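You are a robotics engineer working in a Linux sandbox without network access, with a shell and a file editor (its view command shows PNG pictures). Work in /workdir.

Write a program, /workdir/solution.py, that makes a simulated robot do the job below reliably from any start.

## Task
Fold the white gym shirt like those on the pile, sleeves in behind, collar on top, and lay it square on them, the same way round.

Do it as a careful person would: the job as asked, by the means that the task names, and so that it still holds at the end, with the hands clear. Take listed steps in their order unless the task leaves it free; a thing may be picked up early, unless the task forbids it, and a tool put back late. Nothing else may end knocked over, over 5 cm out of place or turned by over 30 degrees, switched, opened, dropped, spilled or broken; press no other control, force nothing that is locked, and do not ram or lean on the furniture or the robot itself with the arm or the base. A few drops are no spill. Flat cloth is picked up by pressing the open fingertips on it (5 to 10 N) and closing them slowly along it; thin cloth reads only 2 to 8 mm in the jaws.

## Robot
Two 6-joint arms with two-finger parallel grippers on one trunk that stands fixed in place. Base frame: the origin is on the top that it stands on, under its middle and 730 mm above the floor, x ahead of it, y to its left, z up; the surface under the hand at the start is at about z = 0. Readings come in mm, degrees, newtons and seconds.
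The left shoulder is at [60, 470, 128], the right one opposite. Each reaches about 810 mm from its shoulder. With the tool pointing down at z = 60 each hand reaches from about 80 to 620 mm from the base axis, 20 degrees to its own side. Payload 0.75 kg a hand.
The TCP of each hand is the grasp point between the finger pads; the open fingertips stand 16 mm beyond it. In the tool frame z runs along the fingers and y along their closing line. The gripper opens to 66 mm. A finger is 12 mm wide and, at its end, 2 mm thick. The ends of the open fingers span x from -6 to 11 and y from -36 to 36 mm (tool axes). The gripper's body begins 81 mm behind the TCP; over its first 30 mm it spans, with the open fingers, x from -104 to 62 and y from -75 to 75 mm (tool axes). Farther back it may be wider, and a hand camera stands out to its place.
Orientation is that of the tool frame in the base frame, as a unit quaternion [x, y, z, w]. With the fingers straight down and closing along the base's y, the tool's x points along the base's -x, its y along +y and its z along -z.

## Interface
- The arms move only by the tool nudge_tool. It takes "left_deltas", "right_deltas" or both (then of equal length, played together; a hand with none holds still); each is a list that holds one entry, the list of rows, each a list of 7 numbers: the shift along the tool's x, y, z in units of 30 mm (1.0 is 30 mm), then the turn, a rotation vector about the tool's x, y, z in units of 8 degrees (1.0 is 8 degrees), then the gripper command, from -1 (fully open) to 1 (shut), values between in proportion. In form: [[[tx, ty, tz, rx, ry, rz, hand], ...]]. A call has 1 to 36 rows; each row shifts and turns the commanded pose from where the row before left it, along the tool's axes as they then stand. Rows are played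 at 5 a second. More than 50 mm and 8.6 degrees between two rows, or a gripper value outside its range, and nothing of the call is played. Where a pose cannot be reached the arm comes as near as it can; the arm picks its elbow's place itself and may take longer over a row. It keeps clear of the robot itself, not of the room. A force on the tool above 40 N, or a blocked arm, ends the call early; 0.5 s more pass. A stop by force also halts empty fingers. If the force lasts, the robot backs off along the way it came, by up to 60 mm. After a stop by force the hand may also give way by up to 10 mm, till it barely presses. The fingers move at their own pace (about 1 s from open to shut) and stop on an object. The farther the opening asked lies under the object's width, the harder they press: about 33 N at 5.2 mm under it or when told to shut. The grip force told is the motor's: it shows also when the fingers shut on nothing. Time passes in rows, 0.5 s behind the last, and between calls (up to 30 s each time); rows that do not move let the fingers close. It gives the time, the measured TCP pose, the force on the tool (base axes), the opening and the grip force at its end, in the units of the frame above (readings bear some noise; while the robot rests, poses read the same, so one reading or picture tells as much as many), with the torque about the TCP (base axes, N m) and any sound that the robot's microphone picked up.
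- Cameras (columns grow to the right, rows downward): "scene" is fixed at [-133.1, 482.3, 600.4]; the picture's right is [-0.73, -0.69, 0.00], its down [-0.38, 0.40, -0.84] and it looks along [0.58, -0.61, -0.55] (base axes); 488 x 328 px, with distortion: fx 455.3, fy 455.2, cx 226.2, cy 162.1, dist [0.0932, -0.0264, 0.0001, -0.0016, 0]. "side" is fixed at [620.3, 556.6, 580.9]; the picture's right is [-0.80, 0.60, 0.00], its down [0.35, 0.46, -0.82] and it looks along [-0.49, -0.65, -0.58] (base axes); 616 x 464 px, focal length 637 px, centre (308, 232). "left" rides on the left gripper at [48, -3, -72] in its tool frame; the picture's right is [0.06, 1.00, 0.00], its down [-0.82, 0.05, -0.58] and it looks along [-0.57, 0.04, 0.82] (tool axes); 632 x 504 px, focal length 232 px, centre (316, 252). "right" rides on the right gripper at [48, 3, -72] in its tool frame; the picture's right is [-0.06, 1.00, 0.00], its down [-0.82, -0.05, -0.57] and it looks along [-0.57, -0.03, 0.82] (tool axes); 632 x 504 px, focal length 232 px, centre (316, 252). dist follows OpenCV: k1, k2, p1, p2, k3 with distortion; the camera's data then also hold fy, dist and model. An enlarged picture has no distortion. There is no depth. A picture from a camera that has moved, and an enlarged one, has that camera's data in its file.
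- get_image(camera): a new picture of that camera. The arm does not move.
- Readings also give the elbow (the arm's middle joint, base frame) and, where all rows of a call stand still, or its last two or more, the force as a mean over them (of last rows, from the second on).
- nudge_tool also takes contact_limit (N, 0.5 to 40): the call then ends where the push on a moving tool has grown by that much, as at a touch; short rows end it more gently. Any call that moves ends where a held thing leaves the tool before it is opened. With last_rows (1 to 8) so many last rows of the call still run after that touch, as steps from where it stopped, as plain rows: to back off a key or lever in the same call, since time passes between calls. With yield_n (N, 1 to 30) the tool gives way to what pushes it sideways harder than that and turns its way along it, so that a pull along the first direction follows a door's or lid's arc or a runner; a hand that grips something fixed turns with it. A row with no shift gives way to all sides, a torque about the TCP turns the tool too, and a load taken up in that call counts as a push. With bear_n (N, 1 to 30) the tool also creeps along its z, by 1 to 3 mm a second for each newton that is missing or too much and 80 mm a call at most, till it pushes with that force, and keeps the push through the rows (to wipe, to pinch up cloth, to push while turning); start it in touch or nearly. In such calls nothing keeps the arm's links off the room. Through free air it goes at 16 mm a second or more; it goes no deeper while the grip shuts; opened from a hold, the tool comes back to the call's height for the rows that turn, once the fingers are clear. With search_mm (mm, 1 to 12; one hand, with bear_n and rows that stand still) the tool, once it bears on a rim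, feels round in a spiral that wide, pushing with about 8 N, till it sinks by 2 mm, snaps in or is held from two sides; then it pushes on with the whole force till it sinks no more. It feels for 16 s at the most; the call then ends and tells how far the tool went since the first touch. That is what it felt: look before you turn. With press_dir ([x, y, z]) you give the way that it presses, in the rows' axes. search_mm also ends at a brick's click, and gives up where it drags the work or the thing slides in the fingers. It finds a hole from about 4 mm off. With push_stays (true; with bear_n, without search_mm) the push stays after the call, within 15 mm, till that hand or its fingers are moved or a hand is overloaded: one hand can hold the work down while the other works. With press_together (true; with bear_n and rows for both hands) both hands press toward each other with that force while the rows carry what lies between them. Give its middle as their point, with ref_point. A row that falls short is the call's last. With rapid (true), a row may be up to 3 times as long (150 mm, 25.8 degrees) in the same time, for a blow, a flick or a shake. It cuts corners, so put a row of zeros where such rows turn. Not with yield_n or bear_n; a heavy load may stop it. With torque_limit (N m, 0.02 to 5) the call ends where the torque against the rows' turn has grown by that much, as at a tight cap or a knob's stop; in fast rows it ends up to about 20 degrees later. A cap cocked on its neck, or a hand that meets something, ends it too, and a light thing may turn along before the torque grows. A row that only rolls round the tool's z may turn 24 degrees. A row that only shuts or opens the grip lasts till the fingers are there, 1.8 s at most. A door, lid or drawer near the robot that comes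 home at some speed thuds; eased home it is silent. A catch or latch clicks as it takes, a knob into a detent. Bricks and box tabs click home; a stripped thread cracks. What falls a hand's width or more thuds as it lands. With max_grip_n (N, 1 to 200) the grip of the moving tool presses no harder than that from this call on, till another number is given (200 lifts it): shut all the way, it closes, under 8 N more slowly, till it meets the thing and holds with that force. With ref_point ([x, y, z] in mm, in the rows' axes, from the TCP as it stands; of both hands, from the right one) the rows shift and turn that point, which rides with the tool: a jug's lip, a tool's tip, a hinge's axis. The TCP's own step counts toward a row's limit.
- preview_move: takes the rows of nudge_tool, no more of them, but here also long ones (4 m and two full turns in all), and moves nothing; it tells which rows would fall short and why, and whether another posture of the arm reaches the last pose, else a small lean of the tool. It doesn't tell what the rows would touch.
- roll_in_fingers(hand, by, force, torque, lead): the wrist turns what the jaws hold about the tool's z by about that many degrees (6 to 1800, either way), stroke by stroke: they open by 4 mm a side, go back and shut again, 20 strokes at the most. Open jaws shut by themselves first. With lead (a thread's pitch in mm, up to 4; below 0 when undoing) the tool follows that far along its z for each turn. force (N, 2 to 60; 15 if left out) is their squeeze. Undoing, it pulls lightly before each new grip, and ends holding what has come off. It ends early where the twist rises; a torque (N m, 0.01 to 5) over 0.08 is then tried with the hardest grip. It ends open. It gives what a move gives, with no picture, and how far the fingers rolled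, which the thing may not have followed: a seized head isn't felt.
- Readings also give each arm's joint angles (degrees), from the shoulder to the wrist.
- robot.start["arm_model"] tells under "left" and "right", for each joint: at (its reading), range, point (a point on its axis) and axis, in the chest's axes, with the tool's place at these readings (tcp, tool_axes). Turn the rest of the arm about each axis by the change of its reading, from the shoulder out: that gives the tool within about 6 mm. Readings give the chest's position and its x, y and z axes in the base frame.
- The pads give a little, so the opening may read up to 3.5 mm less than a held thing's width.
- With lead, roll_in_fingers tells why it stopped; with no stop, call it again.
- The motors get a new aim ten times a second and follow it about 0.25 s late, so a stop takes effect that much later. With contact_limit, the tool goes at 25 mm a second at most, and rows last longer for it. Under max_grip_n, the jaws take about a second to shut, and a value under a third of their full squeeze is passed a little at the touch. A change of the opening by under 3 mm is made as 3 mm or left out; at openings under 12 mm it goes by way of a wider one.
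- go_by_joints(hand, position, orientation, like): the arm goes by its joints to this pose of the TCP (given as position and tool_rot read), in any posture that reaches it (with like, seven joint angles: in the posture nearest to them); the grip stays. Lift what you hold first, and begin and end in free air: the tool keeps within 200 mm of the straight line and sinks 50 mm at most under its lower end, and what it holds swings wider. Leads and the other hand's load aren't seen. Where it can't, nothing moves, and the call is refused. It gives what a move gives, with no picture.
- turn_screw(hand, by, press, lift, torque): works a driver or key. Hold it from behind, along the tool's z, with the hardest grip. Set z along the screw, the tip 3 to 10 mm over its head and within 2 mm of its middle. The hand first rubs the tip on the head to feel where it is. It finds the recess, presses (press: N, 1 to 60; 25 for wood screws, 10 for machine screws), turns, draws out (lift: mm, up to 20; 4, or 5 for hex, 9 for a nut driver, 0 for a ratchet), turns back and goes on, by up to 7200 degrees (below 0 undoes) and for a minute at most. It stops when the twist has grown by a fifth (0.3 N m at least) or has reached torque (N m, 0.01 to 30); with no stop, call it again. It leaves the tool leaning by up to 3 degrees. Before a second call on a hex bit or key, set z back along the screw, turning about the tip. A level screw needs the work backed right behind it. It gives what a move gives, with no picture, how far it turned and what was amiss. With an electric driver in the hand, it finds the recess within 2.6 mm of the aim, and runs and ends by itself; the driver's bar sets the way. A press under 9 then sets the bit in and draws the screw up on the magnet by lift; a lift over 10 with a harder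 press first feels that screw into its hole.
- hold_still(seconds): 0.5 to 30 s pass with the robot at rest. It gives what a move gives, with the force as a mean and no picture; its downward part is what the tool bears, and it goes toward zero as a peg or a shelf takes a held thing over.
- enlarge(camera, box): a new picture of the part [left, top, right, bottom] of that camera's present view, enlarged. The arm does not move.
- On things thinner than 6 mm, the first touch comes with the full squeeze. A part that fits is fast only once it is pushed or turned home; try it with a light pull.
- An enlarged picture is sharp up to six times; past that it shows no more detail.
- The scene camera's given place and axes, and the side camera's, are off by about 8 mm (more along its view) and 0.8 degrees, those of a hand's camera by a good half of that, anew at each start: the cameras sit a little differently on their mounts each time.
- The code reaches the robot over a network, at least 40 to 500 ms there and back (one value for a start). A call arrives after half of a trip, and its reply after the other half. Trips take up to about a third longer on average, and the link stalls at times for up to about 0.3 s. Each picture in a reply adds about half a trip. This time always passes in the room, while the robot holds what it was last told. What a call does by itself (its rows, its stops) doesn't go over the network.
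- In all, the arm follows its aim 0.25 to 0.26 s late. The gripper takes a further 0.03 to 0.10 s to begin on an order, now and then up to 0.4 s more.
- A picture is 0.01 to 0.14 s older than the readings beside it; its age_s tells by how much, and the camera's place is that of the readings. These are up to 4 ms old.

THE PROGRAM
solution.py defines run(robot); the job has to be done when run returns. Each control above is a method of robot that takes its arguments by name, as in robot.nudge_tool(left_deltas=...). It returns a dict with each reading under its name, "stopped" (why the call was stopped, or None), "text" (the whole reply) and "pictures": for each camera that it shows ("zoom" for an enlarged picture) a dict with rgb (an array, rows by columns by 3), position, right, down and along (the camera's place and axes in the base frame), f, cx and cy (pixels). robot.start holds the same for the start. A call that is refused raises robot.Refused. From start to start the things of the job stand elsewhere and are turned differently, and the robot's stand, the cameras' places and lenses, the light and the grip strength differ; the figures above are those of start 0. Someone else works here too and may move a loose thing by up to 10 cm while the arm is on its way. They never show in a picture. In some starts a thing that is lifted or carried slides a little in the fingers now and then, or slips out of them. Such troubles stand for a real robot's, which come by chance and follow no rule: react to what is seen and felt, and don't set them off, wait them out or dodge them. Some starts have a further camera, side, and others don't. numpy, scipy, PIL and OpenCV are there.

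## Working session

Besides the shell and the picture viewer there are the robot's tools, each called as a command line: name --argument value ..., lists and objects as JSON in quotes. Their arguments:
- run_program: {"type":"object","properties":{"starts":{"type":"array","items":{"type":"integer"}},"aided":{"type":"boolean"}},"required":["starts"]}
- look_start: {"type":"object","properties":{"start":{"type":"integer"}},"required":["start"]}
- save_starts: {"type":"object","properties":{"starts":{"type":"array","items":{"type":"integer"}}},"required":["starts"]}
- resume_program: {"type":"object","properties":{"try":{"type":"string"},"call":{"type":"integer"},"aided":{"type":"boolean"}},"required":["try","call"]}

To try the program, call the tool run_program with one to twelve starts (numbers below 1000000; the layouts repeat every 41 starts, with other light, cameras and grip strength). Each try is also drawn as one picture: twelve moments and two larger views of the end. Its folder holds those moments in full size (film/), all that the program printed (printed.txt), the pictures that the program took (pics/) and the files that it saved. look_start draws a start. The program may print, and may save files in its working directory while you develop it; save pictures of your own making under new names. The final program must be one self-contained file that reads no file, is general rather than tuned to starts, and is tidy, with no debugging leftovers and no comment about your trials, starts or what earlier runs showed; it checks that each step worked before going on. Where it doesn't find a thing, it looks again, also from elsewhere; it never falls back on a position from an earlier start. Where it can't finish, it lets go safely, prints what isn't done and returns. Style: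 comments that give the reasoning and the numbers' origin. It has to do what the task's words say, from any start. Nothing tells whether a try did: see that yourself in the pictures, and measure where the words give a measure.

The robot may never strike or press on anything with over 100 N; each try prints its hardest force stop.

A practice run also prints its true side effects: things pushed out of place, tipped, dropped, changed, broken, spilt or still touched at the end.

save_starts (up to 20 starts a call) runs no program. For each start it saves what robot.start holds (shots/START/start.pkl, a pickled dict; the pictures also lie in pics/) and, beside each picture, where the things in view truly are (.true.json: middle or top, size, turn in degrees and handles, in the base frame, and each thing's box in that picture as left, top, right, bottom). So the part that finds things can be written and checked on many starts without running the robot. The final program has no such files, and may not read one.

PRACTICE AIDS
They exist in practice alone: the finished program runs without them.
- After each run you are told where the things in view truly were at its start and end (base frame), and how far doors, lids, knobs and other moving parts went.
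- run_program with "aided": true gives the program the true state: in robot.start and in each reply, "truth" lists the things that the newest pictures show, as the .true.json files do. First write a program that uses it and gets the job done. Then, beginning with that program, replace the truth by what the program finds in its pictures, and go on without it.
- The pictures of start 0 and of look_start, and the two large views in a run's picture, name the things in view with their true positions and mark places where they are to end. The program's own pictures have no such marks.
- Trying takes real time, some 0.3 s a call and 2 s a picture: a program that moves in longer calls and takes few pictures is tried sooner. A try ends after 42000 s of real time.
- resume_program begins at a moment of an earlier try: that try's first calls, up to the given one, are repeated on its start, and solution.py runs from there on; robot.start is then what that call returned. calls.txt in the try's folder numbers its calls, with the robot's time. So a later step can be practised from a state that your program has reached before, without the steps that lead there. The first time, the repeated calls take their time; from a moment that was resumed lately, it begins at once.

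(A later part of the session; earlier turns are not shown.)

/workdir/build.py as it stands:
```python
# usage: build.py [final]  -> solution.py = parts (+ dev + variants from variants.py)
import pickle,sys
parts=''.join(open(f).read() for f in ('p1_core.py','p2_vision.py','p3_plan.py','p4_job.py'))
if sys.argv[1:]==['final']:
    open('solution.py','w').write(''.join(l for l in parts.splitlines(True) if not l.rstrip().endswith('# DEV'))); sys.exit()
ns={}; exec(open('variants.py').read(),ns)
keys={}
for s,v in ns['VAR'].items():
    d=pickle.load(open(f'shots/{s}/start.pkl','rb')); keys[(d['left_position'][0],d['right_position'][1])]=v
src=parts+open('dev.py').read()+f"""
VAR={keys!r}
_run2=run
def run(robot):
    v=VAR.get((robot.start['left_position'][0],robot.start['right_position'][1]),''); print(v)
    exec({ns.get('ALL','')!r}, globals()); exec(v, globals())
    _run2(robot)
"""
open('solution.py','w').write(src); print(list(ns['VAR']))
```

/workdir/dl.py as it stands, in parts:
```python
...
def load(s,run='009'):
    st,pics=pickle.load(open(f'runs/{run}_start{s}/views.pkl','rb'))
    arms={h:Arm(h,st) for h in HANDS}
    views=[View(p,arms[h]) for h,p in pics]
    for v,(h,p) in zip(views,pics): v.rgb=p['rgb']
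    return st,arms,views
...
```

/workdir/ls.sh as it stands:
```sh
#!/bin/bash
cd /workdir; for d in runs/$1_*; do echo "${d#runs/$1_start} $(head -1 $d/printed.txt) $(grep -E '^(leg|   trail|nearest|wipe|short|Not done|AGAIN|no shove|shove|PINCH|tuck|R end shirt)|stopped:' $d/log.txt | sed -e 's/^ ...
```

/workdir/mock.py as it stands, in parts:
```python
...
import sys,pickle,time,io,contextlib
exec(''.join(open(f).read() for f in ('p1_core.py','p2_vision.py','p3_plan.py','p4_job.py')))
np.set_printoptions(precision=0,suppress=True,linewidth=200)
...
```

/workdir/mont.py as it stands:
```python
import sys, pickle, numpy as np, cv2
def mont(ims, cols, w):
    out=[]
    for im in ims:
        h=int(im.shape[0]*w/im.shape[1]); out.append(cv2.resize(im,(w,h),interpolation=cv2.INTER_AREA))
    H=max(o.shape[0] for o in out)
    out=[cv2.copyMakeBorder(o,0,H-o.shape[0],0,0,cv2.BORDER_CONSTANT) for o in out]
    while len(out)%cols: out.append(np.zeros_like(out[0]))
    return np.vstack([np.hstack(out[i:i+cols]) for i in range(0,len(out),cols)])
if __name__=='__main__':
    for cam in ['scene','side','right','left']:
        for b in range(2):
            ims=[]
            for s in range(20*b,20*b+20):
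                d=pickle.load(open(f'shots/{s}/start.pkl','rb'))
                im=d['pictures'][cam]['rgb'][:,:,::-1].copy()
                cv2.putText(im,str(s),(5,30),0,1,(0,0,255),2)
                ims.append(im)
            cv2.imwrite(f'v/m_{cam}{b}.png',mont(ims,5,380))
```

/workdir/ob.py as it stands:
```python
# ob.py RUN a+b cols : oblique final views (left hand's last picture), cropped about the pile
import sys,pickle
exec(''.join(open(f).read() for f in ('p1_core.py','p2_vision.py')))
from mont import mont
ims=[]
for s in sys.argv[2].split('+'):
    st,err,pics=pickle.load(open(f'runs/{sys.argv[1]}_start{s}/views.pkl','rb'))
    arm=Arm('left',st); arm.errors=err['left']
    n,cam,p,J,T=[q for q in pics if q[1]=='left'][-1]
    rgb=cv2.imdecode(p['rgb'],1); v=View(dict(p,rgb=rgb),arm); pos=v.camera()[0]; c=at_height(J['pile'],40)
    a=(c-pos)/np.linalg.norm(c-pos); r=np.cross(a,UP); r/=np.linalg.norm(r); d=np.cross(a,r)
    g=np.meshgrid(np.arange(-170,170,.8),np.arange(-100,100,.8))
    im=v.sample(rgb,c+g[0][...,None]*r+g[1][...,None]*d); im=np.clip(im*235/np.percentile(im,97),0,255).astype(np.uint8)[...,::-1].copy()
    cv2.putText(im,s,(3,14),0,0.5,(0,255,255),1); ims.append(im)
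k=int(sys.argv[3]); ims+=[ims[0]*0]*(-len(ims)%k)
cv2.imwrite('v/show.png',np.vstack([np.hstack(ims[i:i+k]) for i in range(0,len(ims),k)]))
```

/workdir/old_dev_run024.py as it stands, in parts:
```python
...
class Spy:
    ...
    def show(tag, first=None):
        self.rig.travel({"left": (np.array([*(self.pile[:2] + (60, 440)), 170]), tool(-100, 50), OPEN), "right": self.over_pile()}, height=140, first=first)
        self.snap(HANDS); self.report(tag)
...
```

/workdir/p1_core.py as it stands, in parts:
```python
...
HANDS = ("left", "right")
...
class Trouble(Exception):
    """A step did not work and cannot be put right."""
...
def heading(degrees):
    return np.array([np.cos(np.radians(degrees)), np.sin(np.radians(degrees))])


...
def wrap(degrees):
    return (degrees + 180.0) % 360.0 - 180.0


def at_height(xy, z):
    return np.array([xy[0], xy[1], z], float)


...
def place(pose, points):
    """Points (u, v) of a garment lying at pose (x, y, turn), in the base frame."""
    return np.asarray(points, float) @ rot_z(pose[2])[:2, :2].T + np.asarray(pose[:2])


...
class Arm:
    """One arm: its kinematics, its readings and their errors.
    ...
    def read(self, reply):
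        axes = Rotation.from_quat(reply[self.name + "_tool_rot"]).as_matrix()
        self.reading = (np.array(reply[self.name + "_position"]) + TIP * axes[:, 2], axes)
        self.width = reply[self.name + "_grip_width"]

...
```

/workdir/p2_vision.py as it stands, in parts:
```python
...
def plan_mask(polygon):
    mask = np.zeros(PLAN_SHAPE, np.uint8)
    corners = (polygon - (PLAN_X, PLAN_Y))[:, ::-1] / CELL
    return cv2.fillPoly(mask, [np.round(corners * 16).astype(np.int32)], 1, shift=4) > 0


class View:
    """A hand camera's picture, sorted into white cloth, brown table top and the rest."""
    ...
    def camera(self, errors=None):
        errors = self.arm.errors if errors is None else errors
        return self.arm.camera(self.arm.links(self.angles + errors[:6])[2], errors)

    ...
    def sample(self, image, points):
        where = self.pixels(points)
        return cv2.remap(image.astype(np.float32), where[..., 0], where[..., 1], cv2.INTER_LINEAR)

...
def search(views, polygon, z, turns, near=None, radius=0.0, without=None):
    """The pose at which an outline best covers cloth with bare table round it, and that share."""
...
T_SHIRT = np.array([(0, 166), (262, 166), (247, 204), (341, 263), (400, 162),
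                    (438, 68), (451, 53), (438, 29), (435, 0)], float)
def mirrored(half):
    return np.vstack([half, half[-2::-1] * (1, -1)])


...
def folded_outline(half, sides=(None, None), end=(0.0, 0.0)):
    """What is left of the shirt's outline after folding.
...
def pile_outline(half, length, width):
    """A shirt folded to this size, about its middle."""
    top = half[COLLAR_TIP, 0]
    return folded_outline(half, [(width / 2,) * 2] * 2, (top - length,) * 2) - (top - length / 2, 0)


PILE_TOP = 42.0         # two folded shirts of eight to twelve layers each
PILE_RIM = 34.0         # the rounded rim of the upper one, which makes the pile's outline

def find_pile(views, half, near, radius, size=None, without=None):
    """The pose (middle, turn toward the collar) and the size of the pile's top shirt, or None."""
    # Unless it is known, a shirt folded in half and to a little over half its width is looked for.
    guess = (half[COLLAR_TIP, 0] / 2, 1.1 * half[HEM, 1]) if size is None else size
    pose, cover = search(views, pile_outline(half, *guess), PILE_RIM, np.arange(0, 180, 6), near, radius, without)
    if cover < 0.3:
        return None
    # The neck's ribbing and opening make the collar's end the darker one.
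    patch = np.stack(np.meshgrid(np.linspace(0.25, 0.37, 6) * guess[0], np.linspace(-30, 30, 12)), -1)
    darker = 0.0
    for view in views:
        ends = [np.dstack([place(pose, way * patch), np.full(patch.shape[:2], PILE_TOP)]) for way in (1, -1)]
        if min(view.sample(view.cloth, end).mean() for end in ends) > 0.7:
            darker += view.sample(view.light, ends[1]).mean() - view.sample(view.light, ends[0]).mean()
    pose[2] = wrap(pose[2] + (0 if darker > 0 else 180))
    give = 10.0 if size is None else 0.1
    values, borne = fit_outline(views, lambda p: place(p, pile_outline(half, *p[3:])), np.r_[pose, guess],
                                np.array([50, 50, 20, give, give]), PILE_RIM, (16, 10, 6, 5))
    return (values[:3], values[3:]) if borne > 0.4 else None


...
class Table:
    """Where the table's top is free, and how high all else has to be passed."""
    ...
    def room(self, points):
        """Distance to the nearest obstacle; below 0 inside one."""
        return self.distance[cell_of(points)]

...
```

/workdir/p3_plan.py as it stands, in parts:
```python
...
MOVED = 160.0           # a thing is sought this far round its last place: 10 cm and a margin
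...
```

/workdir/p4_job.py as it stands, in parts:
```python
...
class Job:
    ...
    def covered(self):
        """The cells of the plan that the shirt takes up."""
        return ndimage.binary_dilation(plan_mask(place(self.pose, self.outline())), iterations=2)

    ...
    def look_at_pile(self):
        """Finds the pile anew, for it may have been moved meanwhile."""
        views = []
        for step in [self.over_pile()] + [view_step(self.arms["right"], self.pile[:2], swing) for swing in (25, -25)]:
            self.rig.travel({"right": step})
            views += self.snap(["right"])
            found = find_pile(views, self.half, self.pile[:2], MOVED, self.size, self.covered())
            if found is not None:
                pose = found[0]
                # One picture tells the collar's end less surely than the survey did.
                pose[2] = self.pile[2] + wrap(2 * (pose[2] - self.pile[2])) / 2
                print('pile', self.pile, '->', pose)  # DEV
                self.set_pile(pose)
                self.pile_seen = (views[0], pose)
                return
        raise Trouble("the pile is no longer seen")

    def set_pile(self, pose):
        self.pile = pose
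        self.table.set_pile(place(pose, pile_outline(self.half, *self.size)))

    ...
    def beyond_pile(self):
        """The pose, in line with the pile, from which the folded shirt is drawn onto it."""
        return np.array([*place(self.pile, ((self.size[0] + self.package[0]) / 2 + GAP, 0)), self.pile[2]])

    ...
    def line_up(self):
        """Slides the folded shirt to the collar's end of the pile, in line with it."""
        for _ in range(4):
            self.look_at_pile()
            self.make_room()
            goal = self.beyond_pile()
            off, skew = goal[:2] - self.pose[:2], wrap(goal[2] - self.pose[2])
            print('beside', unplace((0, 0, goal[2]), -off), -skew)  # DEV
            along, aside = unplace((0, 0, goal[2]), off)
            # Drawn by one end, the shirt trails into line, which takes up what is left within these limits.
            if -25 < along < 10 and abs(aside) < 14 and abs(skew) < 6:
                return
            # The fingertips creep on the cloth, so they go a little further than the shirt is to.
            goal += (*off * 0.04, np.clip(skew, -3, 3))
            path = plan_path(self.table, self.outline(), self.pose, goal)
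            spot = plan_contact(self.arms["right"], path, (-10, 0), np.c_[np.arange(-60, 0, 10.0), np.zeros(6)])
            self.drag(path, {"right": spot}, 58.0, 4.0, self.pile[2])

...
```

```bash
cd /workdir; ./ls.sh 059; grep -n "" runs/059_start478572/log.txt | sed -n '/lack/,$p' | cut -c1-260 | head -70
```

```text
130233  2.3 3.5|2.8 3.7|2.5 3|4.1|0 0|-4|t-17 -5 0.8|-2|t-7 -10 1|-2|-1|-1|0|1|2|wipe 5 0|short -10.3|
177714  2.6 2.9|2.9 3.7|2.9 3.7|3.7|0 0|-1|t-9 1 1|1|t-7 1 0.9|1|2|2|1|2|4|wipe 4 0.6|short 5.1|
259764  3 3.4|2.9 4.3|3.1 4.4|6.5|0 0|-4|t-6 -1 1|-3|t-4 -2 1|-2|-1|-1|0|1|5|wipe 5 0|short 1|
319012  3 4.3|3.6 4.6|2.3 2.6|4.3|0 0|-2|t-0 -2 1|0|t-7 -0 0.9|0|0|0|0|1|2|wipe 5 0.3|short -8.5|
325321  2.7 2.9|3.8 3.4|3.8 4.3|3.5|0 0|-5|t-21 -5 1|-3|t-17 -9 0.9|-4|-3|-4|-3|-2|-1|wipe 5 0|short 3.8|
377157  3.2 3.5|3 4|4 3|3.5|0 0|-4|t-5 -0 0.9|-2|t-3 -0 0.9|-2|-2|0|-1|1|1|wipe 5 0|short 10.4|
455135  2.7 3.3|3 3.6|4 3.9|6.5|0 0|-4|t-27 -2 1|-2|t-21 -7 0.8|-1|-1|0|-1|1|2|wipe 5 0|short -2.9|
478572  2.7 3.4|3.7 3.4|3.1 3.1|no shove|AGAIN the shirt does not stay where it is seen|no shove|no shove|Not done: laying the shirt on the pile and what follows it: the shirt does not lie as it should|
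493139  3.1 3.1|2.8 3.7|3.4 3.4|4|0 0|-2|t-0 4 0.8|0|t-4 6 0.9|0|0|1|0|2|2|wipe 5 0.3|short -2.2|
572196  2.9 4.1|3.8 3.2|3.2 4.1|3.8|0 0|-3|t-3 8 0.9|-1|t-8 3 0.8|0|0|1|0|1|2|wipe 5 0|short -1.7|
654230  1.5 3.4|2.7|3.4 3|3.8 4.2|4.2|0 0|-3|t2 1 0.9|1|t-3 -1 0.9|1|1|1|1|2|2|wipe 5 0|short 0.3|
776584  2.4 2.7|2.7 4.5|4.3 3.8|4.3|0 0|-3|t-21 -3 0.9|-2|t-16 -9 0.8|-2|-1|-2|-1|0|1|wipe 5 0|short 3.9|
55:fold left [569.9 218.5   2. ] [315.3 219.3  14. ] yaw -74 lean 19 roll 35 +0 slack -1 head 23
56:fold right [473.1 -93.5   2. ] [382.8 -93.2  14. ] yaw 89 lean 11 roll 35 +0 slack 17 head 43
57:  #28 nudge_tool rows=12 {} t=39.8 (+4.0) wall=444
58:      l tip [588.5 242.1  71.3] err [-0.2 -3.2  8.5] rot [-0.6  0.2 -0.1] F [-9.6  2.9 -0.6] w 42.2
59:      r tip [ 494.2 -102.6   81.8] err [-4.3  2.2 16.5] rot [ 1.5 -0.4 -0.3] F [-4.9 -3.   0. ] w 41.8
60:  #29 pic left
61:   hover left [-6.  -5.4] 1.00
62:  #30 pic right
63:   hover right [-3.9  1.5] 1.00
64:  #31 nudge_tool rows=3 {} t=41.5 (+1.7) wall=451
65:      l tip [588. 221.  16.] err [ 4.1 -0.8  5.1] rot [-0.5 -0.5 -0.1] F [ 3.  -0.6  1.7] w 42.2
66:      r tip [496.7 -93.7  13.5] err [5.9 0.2 2.3] rot [ 0.7 -0.4 -0.1] F [2.3 1.5 2.5] w 41.8
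67:  #32 nudge_tool rows=7 {'bear_n': 7.0} t=43.5 (+2.0) wall=518
68:      l tip [589.6 218.1   4.6] err [  1.5  -3.  -11.4] rot [ 0.  -0.1  0.2] F [-7.4  5.5 10.9] w 41.1
69:      r tip [496.9 -91.3   2.6] err [  0.2   2.3 -11. ] rot [-0.  -0.3 -0.4] F [-6.1 -6.8 10. ] w 41.1
70:  #33 nudge_tool rows=6 {'bear_n': 7.0} t=45.3 (+1.8) wall=606
71:      l tip [574.3 212.2   5. ] err [ 4.9 -0.6  1.6] rot [-0.5 -0.7  0.2] F [ 8.6 -2.  10.5] w 2.7
72:      r tip [480.2 -90.7   3.3] err [4.3 0.4 2. ] rot [ 0.6 -0.1  0.2] F [ 9.2  6.  11.1] w 3.4
73:PINCH {'left': 2.7, 'right': 3.4}
74:  #34 nudge_tool rows=10 {} t=48.0 (+2.7) wall=711
75:      l tip [333.  222.   57.6] err [ -4.    2.8 -10.2] rot [1.3 1.5 0.4] F [ 4.3 -4.6 -1.5] w 2.7
76:      r tip [385.  -96.5  29.2] err [ -5.7  -3.3 -18.6] rot [-2.2  1.8 -0.1] F [ 4.2  7.1 -2.2] w 2.4
77:  #35 nudge_tool rows=2 {} t=49.3 (+1.3) wall=756
78:      l tip [317.8 217.2  22.6] err [ 2.3 -2.2  8.6] rot [-1.3 -0.9 -0.2] F [ 1.8 -0.9  2.3] w 2.7
79:      r tip [383.9 -91.8  23.3] err [1.1 1.3 9.2] rot [ 0.7 -0.6  0.1] F [2.3 3.1 0.7] w 2.4
80:  #36 nudge_tool rows=13 {} t=52.9 (+3.6) wall=813
81:      l tip [168.6 268.6 241.2] err [-2.2 -0.2 -8.6] rot [ 1.6 -0.2 -0.3] F [ 0.3  0.  -2.9] w 65.6
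82:      r tip [193.5 -67.5 237.5] err [ -1.8  -2.4 -12.5] rot [-1.7 -0.6  0.2] F [-0.3  0.2 -3. ] w 66.0
83:  #37 pic left
84:  #38 pic right
85:measure [ 340.9 -111.    89.8    0.     0.     0.     0.    86.8   91.8] -> [ 344.8 -112.4   88.8    0.     5.7    0.     0.    91.8   87.7] borne 0.99
86:stray left 0.0
87:stray right 0.0
88:fold left [124.1 222.7   2. ] [379.8 217.1  14. ] yaw 90 lean 4 roll 35 +0 slack 22 head 50
89:fold right [213.1 -91.6   2. ] [308.1 -93.6  14. ] yaw -90 lean 4 roll 35 +0 slack 24 head 50
90:  #39 nudge_tool rows=6 {} t=55.6 (+2.7) wall=823
91:      l tip [ 98.5 218.9  80.7] err [-0.1 -4.4 12.7] rot [-1.4 -0.   0.4] F [-0.2 -0.4  3. ] w 41.5
92:      r tip [187.9 -83.6  89.6] err [ 0.3  7.5 21.6] rot [ 2.7 -0.3 -0.1] F [0.2 1.1 2.4] w 42.2
93:  #40 pic left
94:   hover left [-2.7 -0.4] 1.00
95:  #41 pic right
96:   hover right [0.2 5.4] 1.00
97:  #42 nudge_tool rows=3 {} t=57.3 (+1.7) wall=829
98:      l tip [100.3 221.6  12.8] err [ 0.4 -1.1 -0.2] rot [-0.1 -0.  -0.7] F [-0.5 -0.3  2.6] w 41.5
99:      r tip [189.  -83.4  11. ] err [-2.6  2.3 -2. ] rot [0.  0.2 0.4] F [-0.1  1.6  3.3] w 42.2
100:  #43 nudge_tool rows=6 {'bear_n': 7.0} t=59.1 (+1.8) wall=872
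101:      l tip [101.4 222.1   2.2] err [  0.9   0.4 -10.6] rot [-0.1 -0.1 -0. ] F [-2.2  5.4 27.5] w 41.5
102:      r tip [189.3 -82.8   1.2] err [ 0.4  0.5 -9.8] rot [0.1 0.1 0. ] F [ 0.1 -0.6 18. ] w 42.2
103:  #44 nudge_tool rows=6 {'bear_n': 7.0} t=61.0 (+1.9) wall=928
104:      l tip [121.  223.5   2.3] err [-1.3  2.1  1.6] rot [ 0.2 -0.2  0.1] F [-4.   4.5 10.9] w 3.7
105:      r tip [207.6 -84.8   1.5] err [-2.6 -1.8  1.7] rot [ 0.3 -0.3  0.1] F [-4.4 -4.1 11. ] w 3.4
106:PINCH {'left': 3.7, 'right': 3.4}
107:  #45 nudge_tool rows=10 {} t=63.6 (+2.6) wall=999
108:      l tip [356.8 217.3  61.3] err [-1.1 -0.3 -6.7] rot [0.5 0.1 0.1] F [-5.3  3.2 -1.2] w 3.7
109:      r tip [300.6 -95.6  26.4] err [ 0.7 -2.1 -7.2] rot [-0.8 -0.  -0.1] F [-6.  -5.9  0.3] w 3.1
110:  #46 nudge_tool rows=2 {} t=64.7 (+1.1) wall=1028
111:      l tip [379.9 216.3  13.9] err [ 0.1 -0.8 -0.1] rot [ 0.4  0.3 -0.3] F [-6.9  3.8  0.5] w 3.7
112:      r tip [308.1 -93.4  12.9] err [ 0.   0.3 -1.1] rot [-0.2  0.1 -0.2] F [-7.9 -6.8  0.2] w 3.1
113:  #47 nudge_tool rows=15 {} t=69.6 (+4.9) wall=1092
114:      l tip [234.  259.9 249.7] err [ 4.  -0.8 -0.3] rot [0.1 0.6 0.4] F [ 2.4 -2.6  3.2] w 66.0
115:      r tip [270.7 -53.8 238. ] err [  5.6   3.1 -11.8] rot [-1.2  1.3  0.3] F [4.6 7.6 3.5] w 66.0
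116:  #48 pic left
117:  #49 pic right
118:measure [ 344.8 -112.4   88.8    0.     5.7   84.4   91.8   91.8   87.7] -> [ 341.5 -123.5   90.5    7.9    5.1   85.8   89.6   96.9   89.1] borne 1.00
119:stray left 0.0
120:stray right 0.0
121:  #50 nudge_tool rows=20 {} t=74.8 (+5.2) wall=1103
122:      r tip [ 269.3 -391.2  292. ] err [-1.5 -2.1  2.1] rot [ 1.7 -0.6  0.3] F [5.1 2.3 3.8] w 66.0
123:  #51 pic right
124:pile [ 268.8 -379.1 -167.9] -> [ 279.8 -377.1 -168.3]
```

View /workdir/runs/059_start478572/film.png

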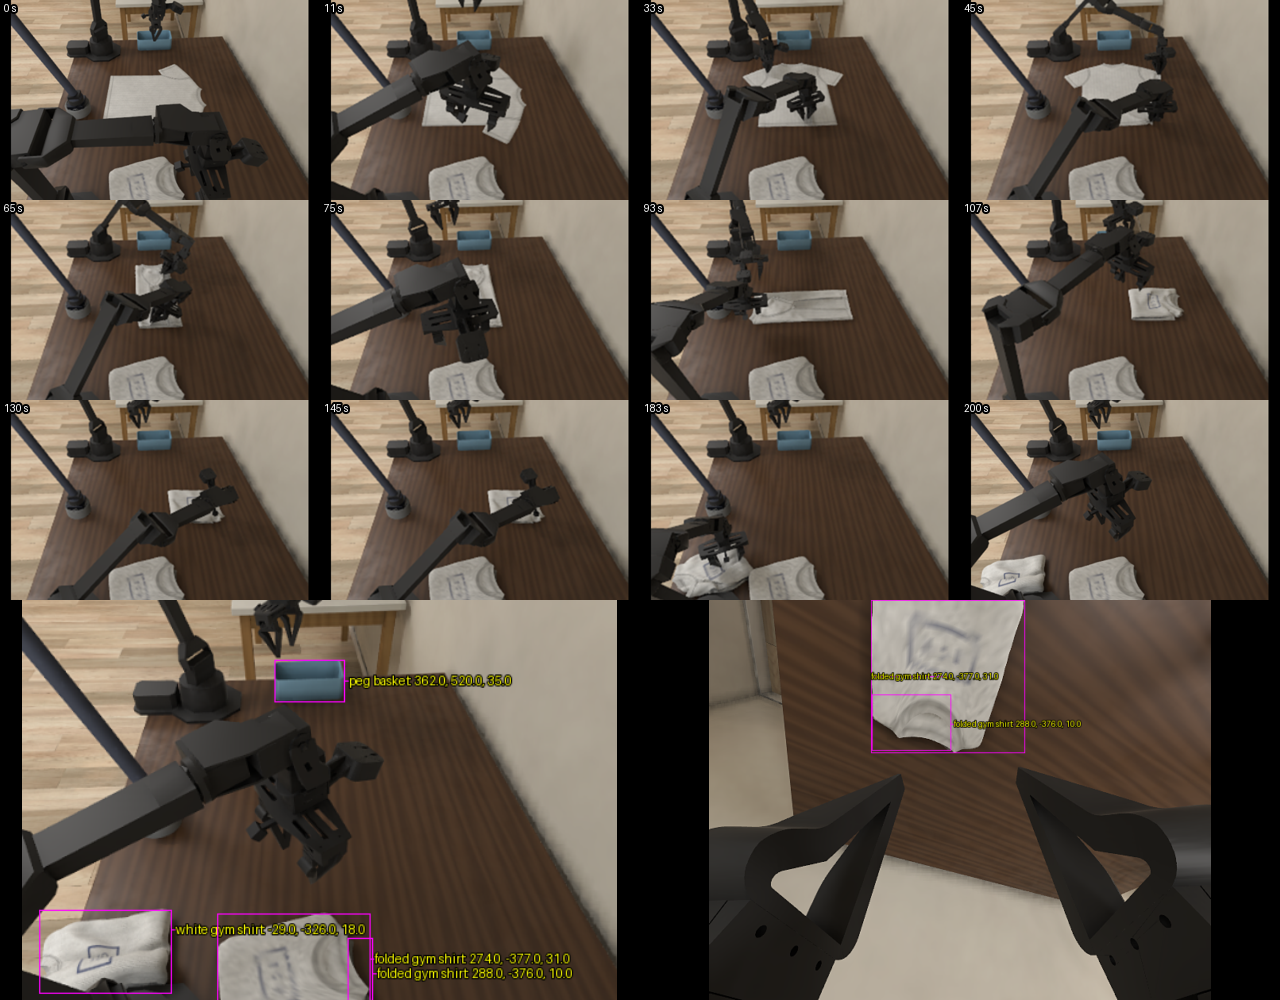

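```bash
cd /workdir && cat dev.py | cut -c1-200 | head -60; cat > t25.py <<'E'
# cues for the collar's end of the pile
import sys,pickle,glob,re
exec(''.join(open(f).read() for f in ('p1_core.py','p2_vision.py')))
out={}
for d in sorted(sum((glob.glob(f'runs/{r}*') for r in sys.argv[1:]),[])):
    try: st,err,pics=pickle.load(open(f'{d}/views.pkl','rb'))
    except Exception: continue
    L=open(d+'/log.txt').read().split('\n'); last=None; tops=[]; sv=None
    for l in L:
        m=re.match(r'\s+#(\d+) pic (\w+)',l)
        if m: last=int(m.group(1))
        if l.startswith('survey'): sv=(last,np.array(re.findall(r'\[([^\]]*)\]',l)[1].split(),float),np.array(re.findall(r'\[([^\]]*)\]',l)[2].split(),float))
        if l.startswith('pile '): tops.append((last,np.array(re.findall(r'\[([^\]]*)\]',l)[1].split(),float)))
    if sv is None or not tops: continue
    out[d]=(st,err,sv,tops[0],[(n,cam,p) for n,cam,p,J,T in pics if n<=sv[0] and cam in HANDS or n==tops[0][0]],pics[-1][3].get('half'))
pickle.dump(out,open('v/piles.pkl','wb')); print(len(out))
E
python3 t25.py 039 042 044 047 054 057 058 059; ls -la v/piles.pkl
```

```text
# ---------------------------------------------------------------- DEV ONLY
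import pickle, time, contextlib, traceback
np.set_printoptions(precision=1, suppress=True, linewidth=200)
class Spy:
    def __init__(s, robot):
        s._r = robot; s.start = robot.start; s.Refused = robot.Refused; s.n = 0; s.pics = []; s.t = 0; s.w0 = time.time(); s.truth = robot.start.get('truth')
    def __getattr__(s, name):
        if name == 'job': raise AttributeError
        def call(**kw):
            w = time.time(); r = getattr(s._r, name)(**kw); s.n += 1
            if r.get('truth'): s.truth = r['truth']
            if name in ('get_image', 'enlarge'):
                p = next(iter(r['pictures'].values())); j = getattr(s, 'job', None)
                s.pics.append((s.n, kw['camera'], dict(p, rgb=cv2.imencode('.png', p['rgb'])[1]), {k: np.copy(getattr(j, k)) if k != 'sides' else list(j.sides) for k in ('pose', 'sides', 'end', 'pile'
                t = s.pics[-1][-1]
                print('  #%d pic %s' % (s.n, kw['camera']), *([np.array(t[0]['own_corners']).round().astype(int).tolist(), t[0]['neck'], t[0].get('top_z')] if t and kw['camera'] == 'right' else [])); 
            hs = [h for h in HANDS if h + '_deltas' in kw]
            print('  #%d %s rows=%d %s t=%.1f (+%.1f) wall=%.0f' % (s.n, name, len(kw[hs[0] + '_deltas'][0]) if hs else 0,
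                  {k: v for k, v in kw.items() if 'deltas' not in k}, r.get('t', 0), r.get('t', 0) - s.t, time.time() - s.w0),
                  *[l for l in r['text'].split('\n') if l.split(':')[0] not in r or l.startswith('stopped')])
            s.t = r.get('t', s.t); s.last = r
            return r
        return call
_call0 = Rig._call
def _call(self, told, options):
    ok = _call0(self, told, options); r = self.robot.last
    for h in told:
        a = self.arms[h]
        print('      %s tip %s err %s rot %s F %s w %.1f' % (h[0], a.pose[0], a.reading[0] - told[h][-1][0], turn_vector(a.reading[1] @ told[h][-1][1].T), np.array(r[h + '_ft_force']), a.width))
    return ok
Rig._call = _call
def report(self, tag):
    for t in getattr(self.robot, 'truth', None) or []:
        if 'neck' in t:
            print('R', tag, 'shirt c', unplace(self.pile, t['centre'][:2]).round(), t['centre'][2], 'corners', [[*unplace(self.pile, c[:2]).round().astype(int).tolist(), int(c[2])] for c in t['corners
        elif 'folded' in t['name']:
            print('R', tag, 'pile', t['centre'][2], unplace(self.pile, t['centre'][:2]).round(), 'turn %.1f' % wrap(t['yaw'] + 90 - self.pile[2]))
Job.report = report
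TEST = {}
def dev_show(self):
    self.rig.travel({"left": (np.array([*(self.pile[:2] + (60, 440)), 170]), tool(-100, 50), OPEN), "right": self.over_pile()}, height=140)
    self.snap(HANDS); self.report('end')
_fin = Job.finish
def _finish(self):
    try: _fin(self)
    finally: dev_show(self)
Job.finish = _finish
_pinch = Job.pinch
def _pinch2(self, grips, *a, **k):
    _pinch(self, grips, *a, **k); self.npinch = getattr(self, 'npinch', 0) + 1
    if TEST.get('lose', (0,))[0] == self.npinch:      # practice of the recovery: one hand lets go at once
        h = TEST['lose'][1]; self.rig.play(self.release([h]))
Job.pinch = _pinch2
_turn = Job.turn_in
def _turn2(self, k, grips, correct):
    if TEST.get('only') and TEST['only'][0] == k and len(grips) == 2: h = TEST.pop('only')[1]; grips = {h: grips[h]}
    _turn(self, k, grips, correct)
Job.turn_in = _turn2
_snap = Job.snap
95
-rw-r--r-- 1 agent agent 833487681 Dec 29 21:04 v/piles.pkl
```

```bash
cd /workdir && cat > t26.py <<'E'
import sys,pickle,glob,re
exec(''.join(open(f).read() for f in ('p1_core.py','p2_vision.py')))
from mont import mont
D=pickle.load(open('v/piles.pkl','rb')); S={}
for d,(st,err,sv,top,pics,half) in D.items():
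    arms={h:Arm(h,st) for h in HANDS}
    for h in arms: arms[h].errors=err[h]
    vs=[(n,View(dict(p,rgb=cv2.imdecode(p['rgb'],1)),arms[cam])) for n,cam,p in pics]
    g=np.stack(np.meshgrid(np.arange(130,-131,-2.),np.arange(110,-111,-2.),indexing='ij'),-1); R=[]
    for n,v in vs:
        pose=(top[1] if n==top[0] else sv[1]).copy()
        if abs(pose[2])>90: pose[2]=wrap(pose[2]+180)
        P=np.dstack([place(pose,g),np.full(g.shape[:2],42.)]); c=v.camera()[0]
        R.append((n==top[0],v.sample(v.light,P).astype(np.float16),v.sample(v.cloth,P)>.5,np.linalg.norm(c-at_height(pose,42))/v.f,c-at_height(pose,42)))
    S[d[5:]]=R
pickle.dump(S,open('v/piles2.pkl','wb'))
E
python3 t26.py; rm v/piles.pkl; cat > t27.py <<'E'
import pickle,numpy as np,cv2
S=pickle.load(open('v/piles2.pkl','rb'))
def patch(im,way): 
    r=slice(65-41,65-27) if way>0 else slice(65+27,65+42)
    return im[r,55-15:55+16].astype(float)
T=[]
for k,R in S.items():
    per=[(top,patch(l,-1).mean()-patch(l,1).mean()) for top,l,c,sc,off in R if min(patch(c,1).mean(),patch(c,-1).mean())>.7]
    T.append((sum(x for t,x in per if not t),[round(x,3) for t,x in per if not t],[round(x,3) for t,x in per if t],k))
for t in sorted(T)[:10]: print('%.3f'%t[0],*t[1:])
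print(sorted(x for t in T for x in t[2])[:10],sum(not t[2] for t in T))
ims=[]
for t in sorted(T)[:4]:
    row=[(np.clip(l.astype(float),0,1.1)/1.1*255).astype(np.uint8) for top,l,c,sc,off in S[t[3]] if c.mean()>.15]
    row=(row+[row[0]*0]*9)[:9]; ims.append(np.hstack(row))
cv2.imwrite('v/show.png',cv2.resize(np.vstack(ims),None,fx=1.3,fy=1.3))
E
python3 t27.py
```

```text
0.118 [np.float64(0.123), np.float64(0.09), np.float64(-0.095)] [np.float64(0.128)] 059_start478572
0.214 [np.float64(0.181), np.float64(0.033)] [np.float64(0.174)] 039_start626596
0.235 [np.float64(0.109), np.float64(0.126)] [np.float64(0.122)] 054_start298336
0.290 [np.float64(0.116), np.float64(0.13), np.float64(-0.074), np.float64(0.118)] [np.float64(0.111)] 059_start177714
0.352 [np.float64(0.099), np.float64(0.114), np.float64(-0.046), np.float64(0.057), np.float64(0.127)] [np.float64(0.112)] 057_start704475
0.363 [np.float64(0.139), np.float64(0.12), np.float64(0.104)] [np.float64(0.111)] 039_start482713
0.369 [np.float64(0.127), np.float64(0.132), np.float64(0.111)] [np.float64(0.115)] 058_start635766
0.384 [np.float64(0.155), np.float64(0.131), np.float64(0.159), np.float64(-0.141), np.float64(0.079)] [np.float64(0.16)] 059_start776584
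0.387 [np.float64(0.191), np.float64(-0.011), np.float64(0.206)] [np.float64(0.168)] 058_start814130
0.431 [np.float64(0.235), np.float64(0.195)] [np.float64(0.194)] 047_start613582
[np.float64(0.11), np.float64(0.111), np.float64(0.111), np.float64(0.112), np.float64(0.112), np.float64(0.114), np.float64(0.115), np.float64(0.117), np.float64(0.118), np.float64(0.119)] 0
```

View /workdir/v/show.png

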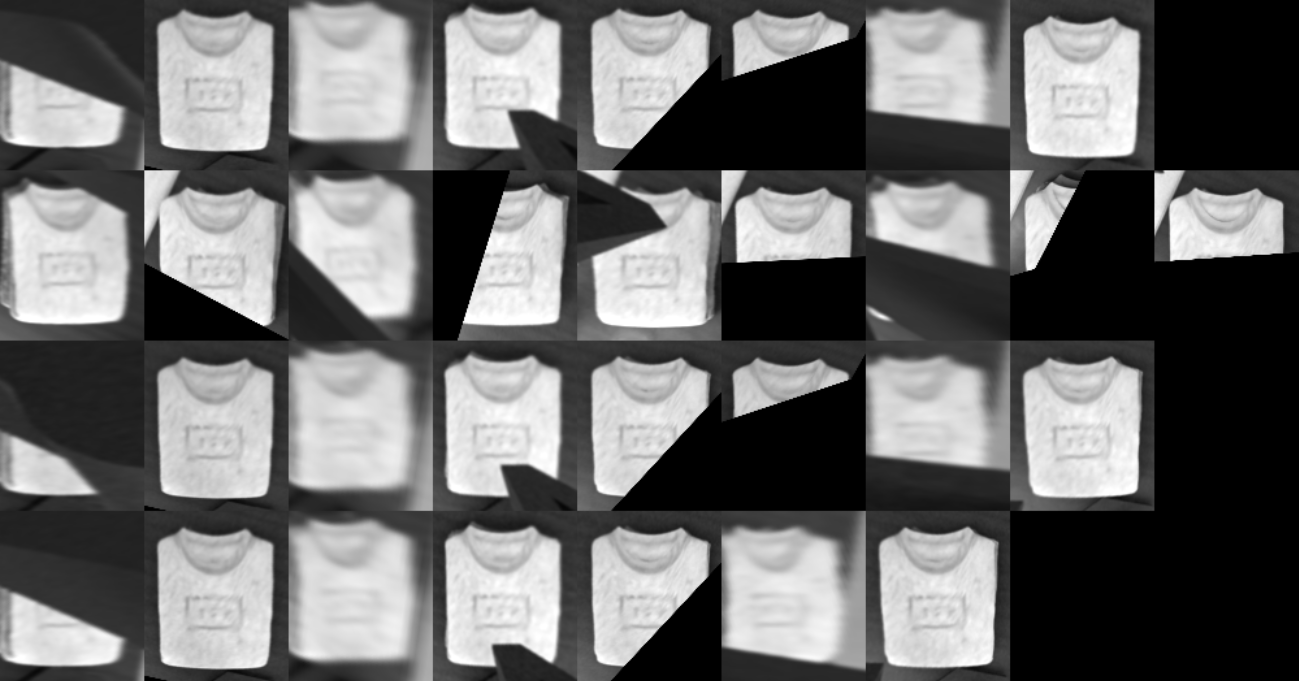

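```bash
cd /workdir && cp p4_job.py old_p4_run059.py && cp p2_vision.py old_p2_run059.py && python3 - <<'E'
def rep(old,new):
    global s
    assert s.count(old)==1,old; s=s.replace(old,new)
s=open('p2_vision.py').read()
rep('''def find_pile(views, half, near, radius, size=None, without=None):
    """The pose (middle, turn toward the collar) and the size of the pile's top shirt, or None."""
''','''def find_pile(views, half, near, radius, size=None, without=None):
    """The pose (middle, turn toward the collar) and the size of the pile's top shirt, or None.

    near is where to look; once the size is known, it is the pose that the pile had last."""
''')
rep('''    pose, cover = search(views, pile_outline(half, *guess), PILE_RIM, np.arange(0, 180, 6), near, radius, without)
''','''    pose, cover = search(views, pile_outline(half, *guess), PILE_RIM, np.arange(0, 180, 6), near[:2], radius, without)
''')
rep('''    # The neck's ribbing and opening make the collar's end the darker one.
    patch = np.stack(np.meshgrid(np.linspace(0.25, 0.37, 6) * guess[0], np.linspace(-30, 30, 12)), -1)
    darker = 0.0
    for view in views:
        ends = [np.dstack([place(pose, way * patch), np.full(patch.shape[:2], PILE_TOP)]) for way in (1, -1)]
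        if min(view.sample(view.cloth, end).mean() for end in ends) > 0.7:
            darker += view.sample(view.light, ends[1]).mean() - view.sample(view.light, ends[0]).mean()
''','''    # The neck's ribbing and opening make the collar's end darker by a tenth or more; the last pose counts
    # half as much. Only cloth is compared, for a finger in front of an end is darker still.
    patch = np.stack(np.meshgrid(np.linspace(0.25, 0.37, 6) * guess[0], np.linspace(-30, 30, 12)), -1)
    darker = 0.0 if size is None else 0.05 * heading(pose[2]) @ heading(near[2])
    for view in views:
        ends = [np.dstack([place(pose, way * patch), np.full(patch.shape[:2], PILE_TOP)]) for way in (1, -1)]
        inner = ndimage.binary_erosion(view.cloth, iterations=2)
        lights = [view.sample(view.light, end)[view.sample(inner, end) > 0.99] for end in ends]
        if min(map(len, lights)) > patch[..., 0].size / 2:
            darker += np.median(lights[1]) - np.median(lights[0])
            print('   darker %.3f' % (np.median(lights[1]) - np.median(lights[0])), pose[2])  # DEV
''')
open('p2_vision.py','w').write(s)
s=open('p4_job.py').read()
rep('''            found = find_pile(views, self.half, self.pile[:2], MOVED, self.size, self.covered())
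            if found is not None:
                pose = found[0]
                # One picture tells the collar's end less surely than the survey did.
                pose[2] = self.pile[2] + wrap(2 * (pose[2] - self.pile[2])) / 2
                print('pile', self.pile, '->', pose)  # DEV
                self.set_pile(pose)
                self.pile_seen = (views[0], pose)
''','''            found = find_pile(views, self.half, self.pile, MOVED, self.size, self.covered())
            if found is not None:
                print('pile', self.pile, '->', found[0])  # DEV
                self.set_pile(found[0])
                self.pile_seen = (views[0], self.pile)
''')
rep('''            goal = self.beyond_pile()
            off, skew''','''            goal = self.beyond_pile()
            if self.table.room(goal[:2]) < self.package[1] / 4:
                raise Trouble("there is no room at the pile's collar end to draw it on from")
            off, skew''')
open('p4_job.py','w').write(s)
E
cat > t28.py <<'E'
import sys,pickle,glob,re,io,contextlib
exec(''.join(open(f).read() for f in ('p1_core.py','p2_vision.py')))
for d in sorted(sum((glob.glob(f'runs/{r}*') for r in sys.argv[1:]),[])):
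    try: st,err,pics=pickle.load(open(f'{d}/views.pkl','rb'))
    except Exception: continue
    last=None; tops=[]; sv=None
    for l in open(d+'/log.txt'):
        m=re.match(r'\s+#(\d+) pic (\w+)',l)
        if m: last=int(m.group(1))
        A=lambda k:np.array(re.findall(r'\[([^\]]*)\]',l)[k].split(),float)
        if l.startswith('survey'): sv=(last,A(0),A(1),A(2))
        if l.startswith('pile '): tops.append((last,A(0),A(1)))
    if sv is None: continue
    arms={h:Arm(h,st) for h in HANDS}
    for h in arms: arms[h].errors=err[h]
    V=lambda cam,p:View(dict(p,rgb=cv2.imdecode(p['rgb'],1)),arms[cam])
    vs=[V(cam,p) for n,cam,p,J,T in pics if n<=sv[0] and cam in HANDS]
    tb=Table(vs,[a.shoulder for a in arms.values()])
    def go(*a,**k):
        o=io.StringIO()
        with contextlib.redirect_stdout(o): f=find_pile(*a,**k)
        return [round(float(l.split()[1])*(1 if float(l.split()[2])<90 else -1),2) for l in o.getvalue().splitlines()],None if f is None else round(f[0][2])
    a=go(vs,T_SHIRT,arms['right'].shoulder[:2],600,without=ndimage.binary_dilation(plan_mask(place(sv[1],mirrored(T_SHIRT))),iterations=2)|~tb.top)
    b=[]
    for t in tops:
        n,cam,p,J,T=[q for q in pics if q[0]==t[0]][0]
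        ol=pile_outline(T_SHIRT,*J['package']) if J.get('package') is not None and np.ndim(J['package']) else folded_outline(T_SHIRT,J['sides'],J['end'])
        b.append(go([V(cam,p)],T_SHIRT,t[1],160,sv[3],ndimage.binary_dilation(plan_mask(place(J['pose'],ol)),iterations=2)))
    print('%.2f %.2f'%(sum(a[0]),min([sum(x[0]) for x in b]+[9])),d[5:],a,b,flush=True)
E
(python3 t28.py 039 042 044 047 > v/t28a.txt &  python3 t28.py 054 057 058 059 > v/t28b.txt; wait); cat v/t28[ab].txt | wc -l; sort -n v/t28[ab].txt | head -8; echo; sort -k2 -n v/t28[ab].txt | head -8; grep -c "\-0\.[0-9]*[],]" v/t28[ab].txt
```

```text
96
0.25 0.12 054_start298336 ([0.11, 0.14], 12) [([0.12], 10), ([0.15], 10), ([0.15], 10)]
0.38 0.12 039_start482713 ([0.12, 0.12, 0.14], 12) [([0.12], 10), ([0.14], 10), ([0.15], 10)]
0.40 0.13 058_start635766 ([0.13, 0.14, 0.13], 12) [([0.13], 10), ([0.13], 10), ([0.15], 10)]
0.47 0.14 059_start478572 ([0.13, 0.12, 0.1, 0.12], 12) [([0.14], 12), ([0.16], 12), ([0.16], 12), ([0.15], 11)]
0.49 0.13 039_start211732 ([0.13, 0.11, 0.13, 0.12], 17) [([0.13], 17), ([0.15], 17), ([0.15], 17)]
0.50 0.13 059_start177714 ([0.11, 0.14, 0.12, 0.13], 12) [([0.13], 10), ([0.13], 10), ([0.14], 11)]
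0.52 0.22 047_start613582 ([0.28, 0.24], -7) [([0.22], -8), ([0.22], -9), ([0.23], -9)]
0.53 0.14 059_start377157 ([0.11, 0.15, 0.14, 0.13], -1) [([0.14], -2), ([0.15], -2), ([0.14], -2)]

0.25 0.12 054_start298336 ([0.11, 0.14], 12) [([0.12], 10), ([0.15], 10), ([0.15], 10)]
0.38 0.12 039_start482713 ([0.12, 0.12, 0.14], 12) [([0.12], 10), ([0.14], 10), ([0.15], 10)]
0.61 0.12 047_start831077 ([0.15, 0.1, 0.18, 0.18], -23) [([0.12], -25), ([0.13], -25), ([0.2], -26)]
0.40 0.13 058_start635766 ([0.13, 0.14, 0.13], 12) [([0.13], 10), ([0.13], 10), ([0.15], 10)]
0.49 0.13 039_start211732 ([0.13, 0.11, 0.13, 0.12], 17) [([0.13], 17), ([0.15], 17), ([0.15], 17)]
0.50 0.13 059_start177714 ([0.11, 0.14, 0.12, 0.13], 12) [([0.13], 10), ([0.13], 10), ([0.14], 11)]
0.54 0.13 044_start635908 ([0.13, 0.14, 0.14, 0.13], -1) [([0.13], -2), ([0.14], -2), ([0.14], -2)]
0.55 0.13 042_start73774 ([0.12, 0.15, 0.15, 0.13], 16) [([0.13], 15), ([0.14], 15), ([0.15], 15)]
v/t28a.txt:0
v/t28b.txt:0
```

```bash
cd /workdir && python3 t24.py 059 | cut -c1-120; grep -h alike runs/059_*/log.txt | paste -sd' '; python3 fv.py 059 4; cp v/show.png v/a.png; python3 ob.py 059 177714+319012+493139+455135+572196+130233 3
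```

```text
059_start130233    L fold/hem/sh  97  95  92 peek   3 | R  84 105  96 peek  11  sides [ 86.9  89.2 101.3  91. ]
059_start177714    L fold/hem/sh 100 103 100 peek   3 | R  84  90  88 peek   3  sides [88.7 88.6 93.4 93. ]
059_start259764    L fold/hem/sh  99 102 103 peek  -1 | R  89  98  96 peek   3  sides [ 90.   91.5 102.3  96. ]
059_start319012    L fold/hem/sh  97  97  99 peek  -1 | R  88 105  84 peek  20  sides [86.9 86.1 99.3 96.5]
059_start325321    L fold/hem/sh  96  93  92 peek   1 | R  87 105 101 peek   7  sides [ 82.3  87.3 103.1  97.6]
059_start377157    L fold/hem/sh  94  98  96 peek   3 | R  89  98  94 peek   5  sides [93.9 88.4 96.9 93.1]
059_start455135    L fold/hem/sh  91  97  90 peek   7 | R  84  95  97 peek   1  sides [80.8 85.7 98.2 84.9]
059_start493139    L fold/hem/sh  99  98  99 peek  -2 | R  85 105 106 peek   3  sides [90.  89.1 98.9 94.3]
059_start572196    L fold/hem/sh  97  95  98 peek  -2 | R  84  96  97 peek   2  sides [85.9 84.8 93.4 90.7]
059_start654230    L fold/hem/sh  96  96  90 peek   4 | R  85 110 101 peek  12  sides [ 95.4  86.1  95.8 100.6]
059_start776584    L fold/hem/sh  96  96  86 peek   8 | R  84 105 107 peek   2  sides [ 85.2  84.6 100.1  94.5]
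[ 96.6  97.2  94.8   2.1  85.9 101.   97.1   6.3  87.8  87.4  98.4  93.8]
[2.3 2.7 5.1 3.3 2.1 5.7 6.6 5.6 4.2 2.1 3.1 3.9]
alike 0.75 alike 0.75 alike 0.74 alike 0.73 alike 0.74 alike 0.70 alike 0.72 alike 0.67 alike 0.72 alike 0.76 alike 0.72
```

View /workdir/v/a.png

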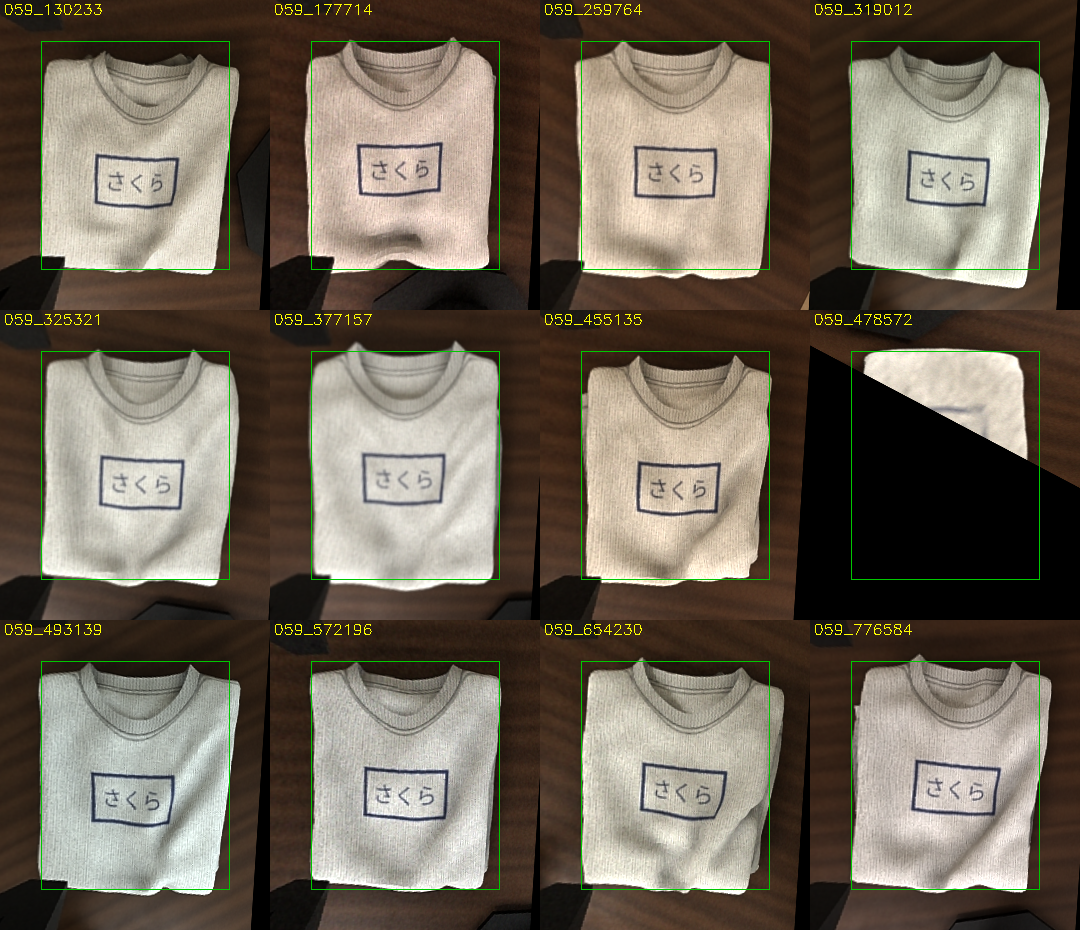

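View /workdir/v/show.png

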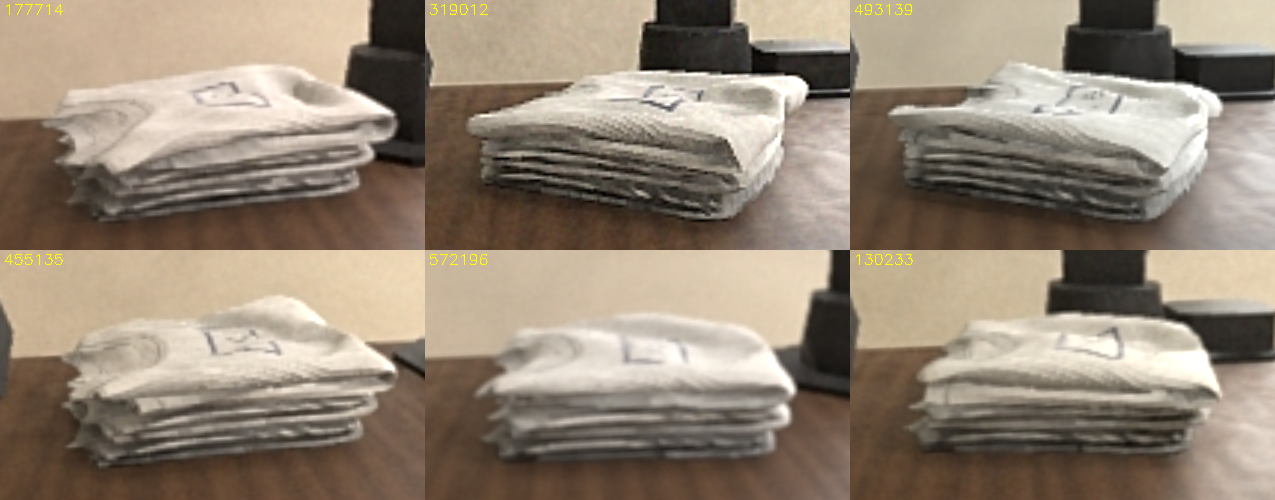

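```bash
cd /workdir && python3 mock.py 0,1,29 | grep -E "^(==|wipe|Not|The)"; python3 build.py; python3 - <<'E'
import random
random.seed(6001)
print([41*random.randrange(100,24000)+l for l in (5,7,9,11,12,14,19,21,24,25,30)])
E
```

```text
== 0
wipe 5 0
The shirt lies folded on the pile.
== 1
wipe 5 0
The shirt lies folded on the pile.
== 29
wipe 5 0
The shirt lies folded on the pile.
[]
[448873, 743378, 974046, 236909, 15469, 872781, 895172, 712847, 903049, 607727, 861850]
```

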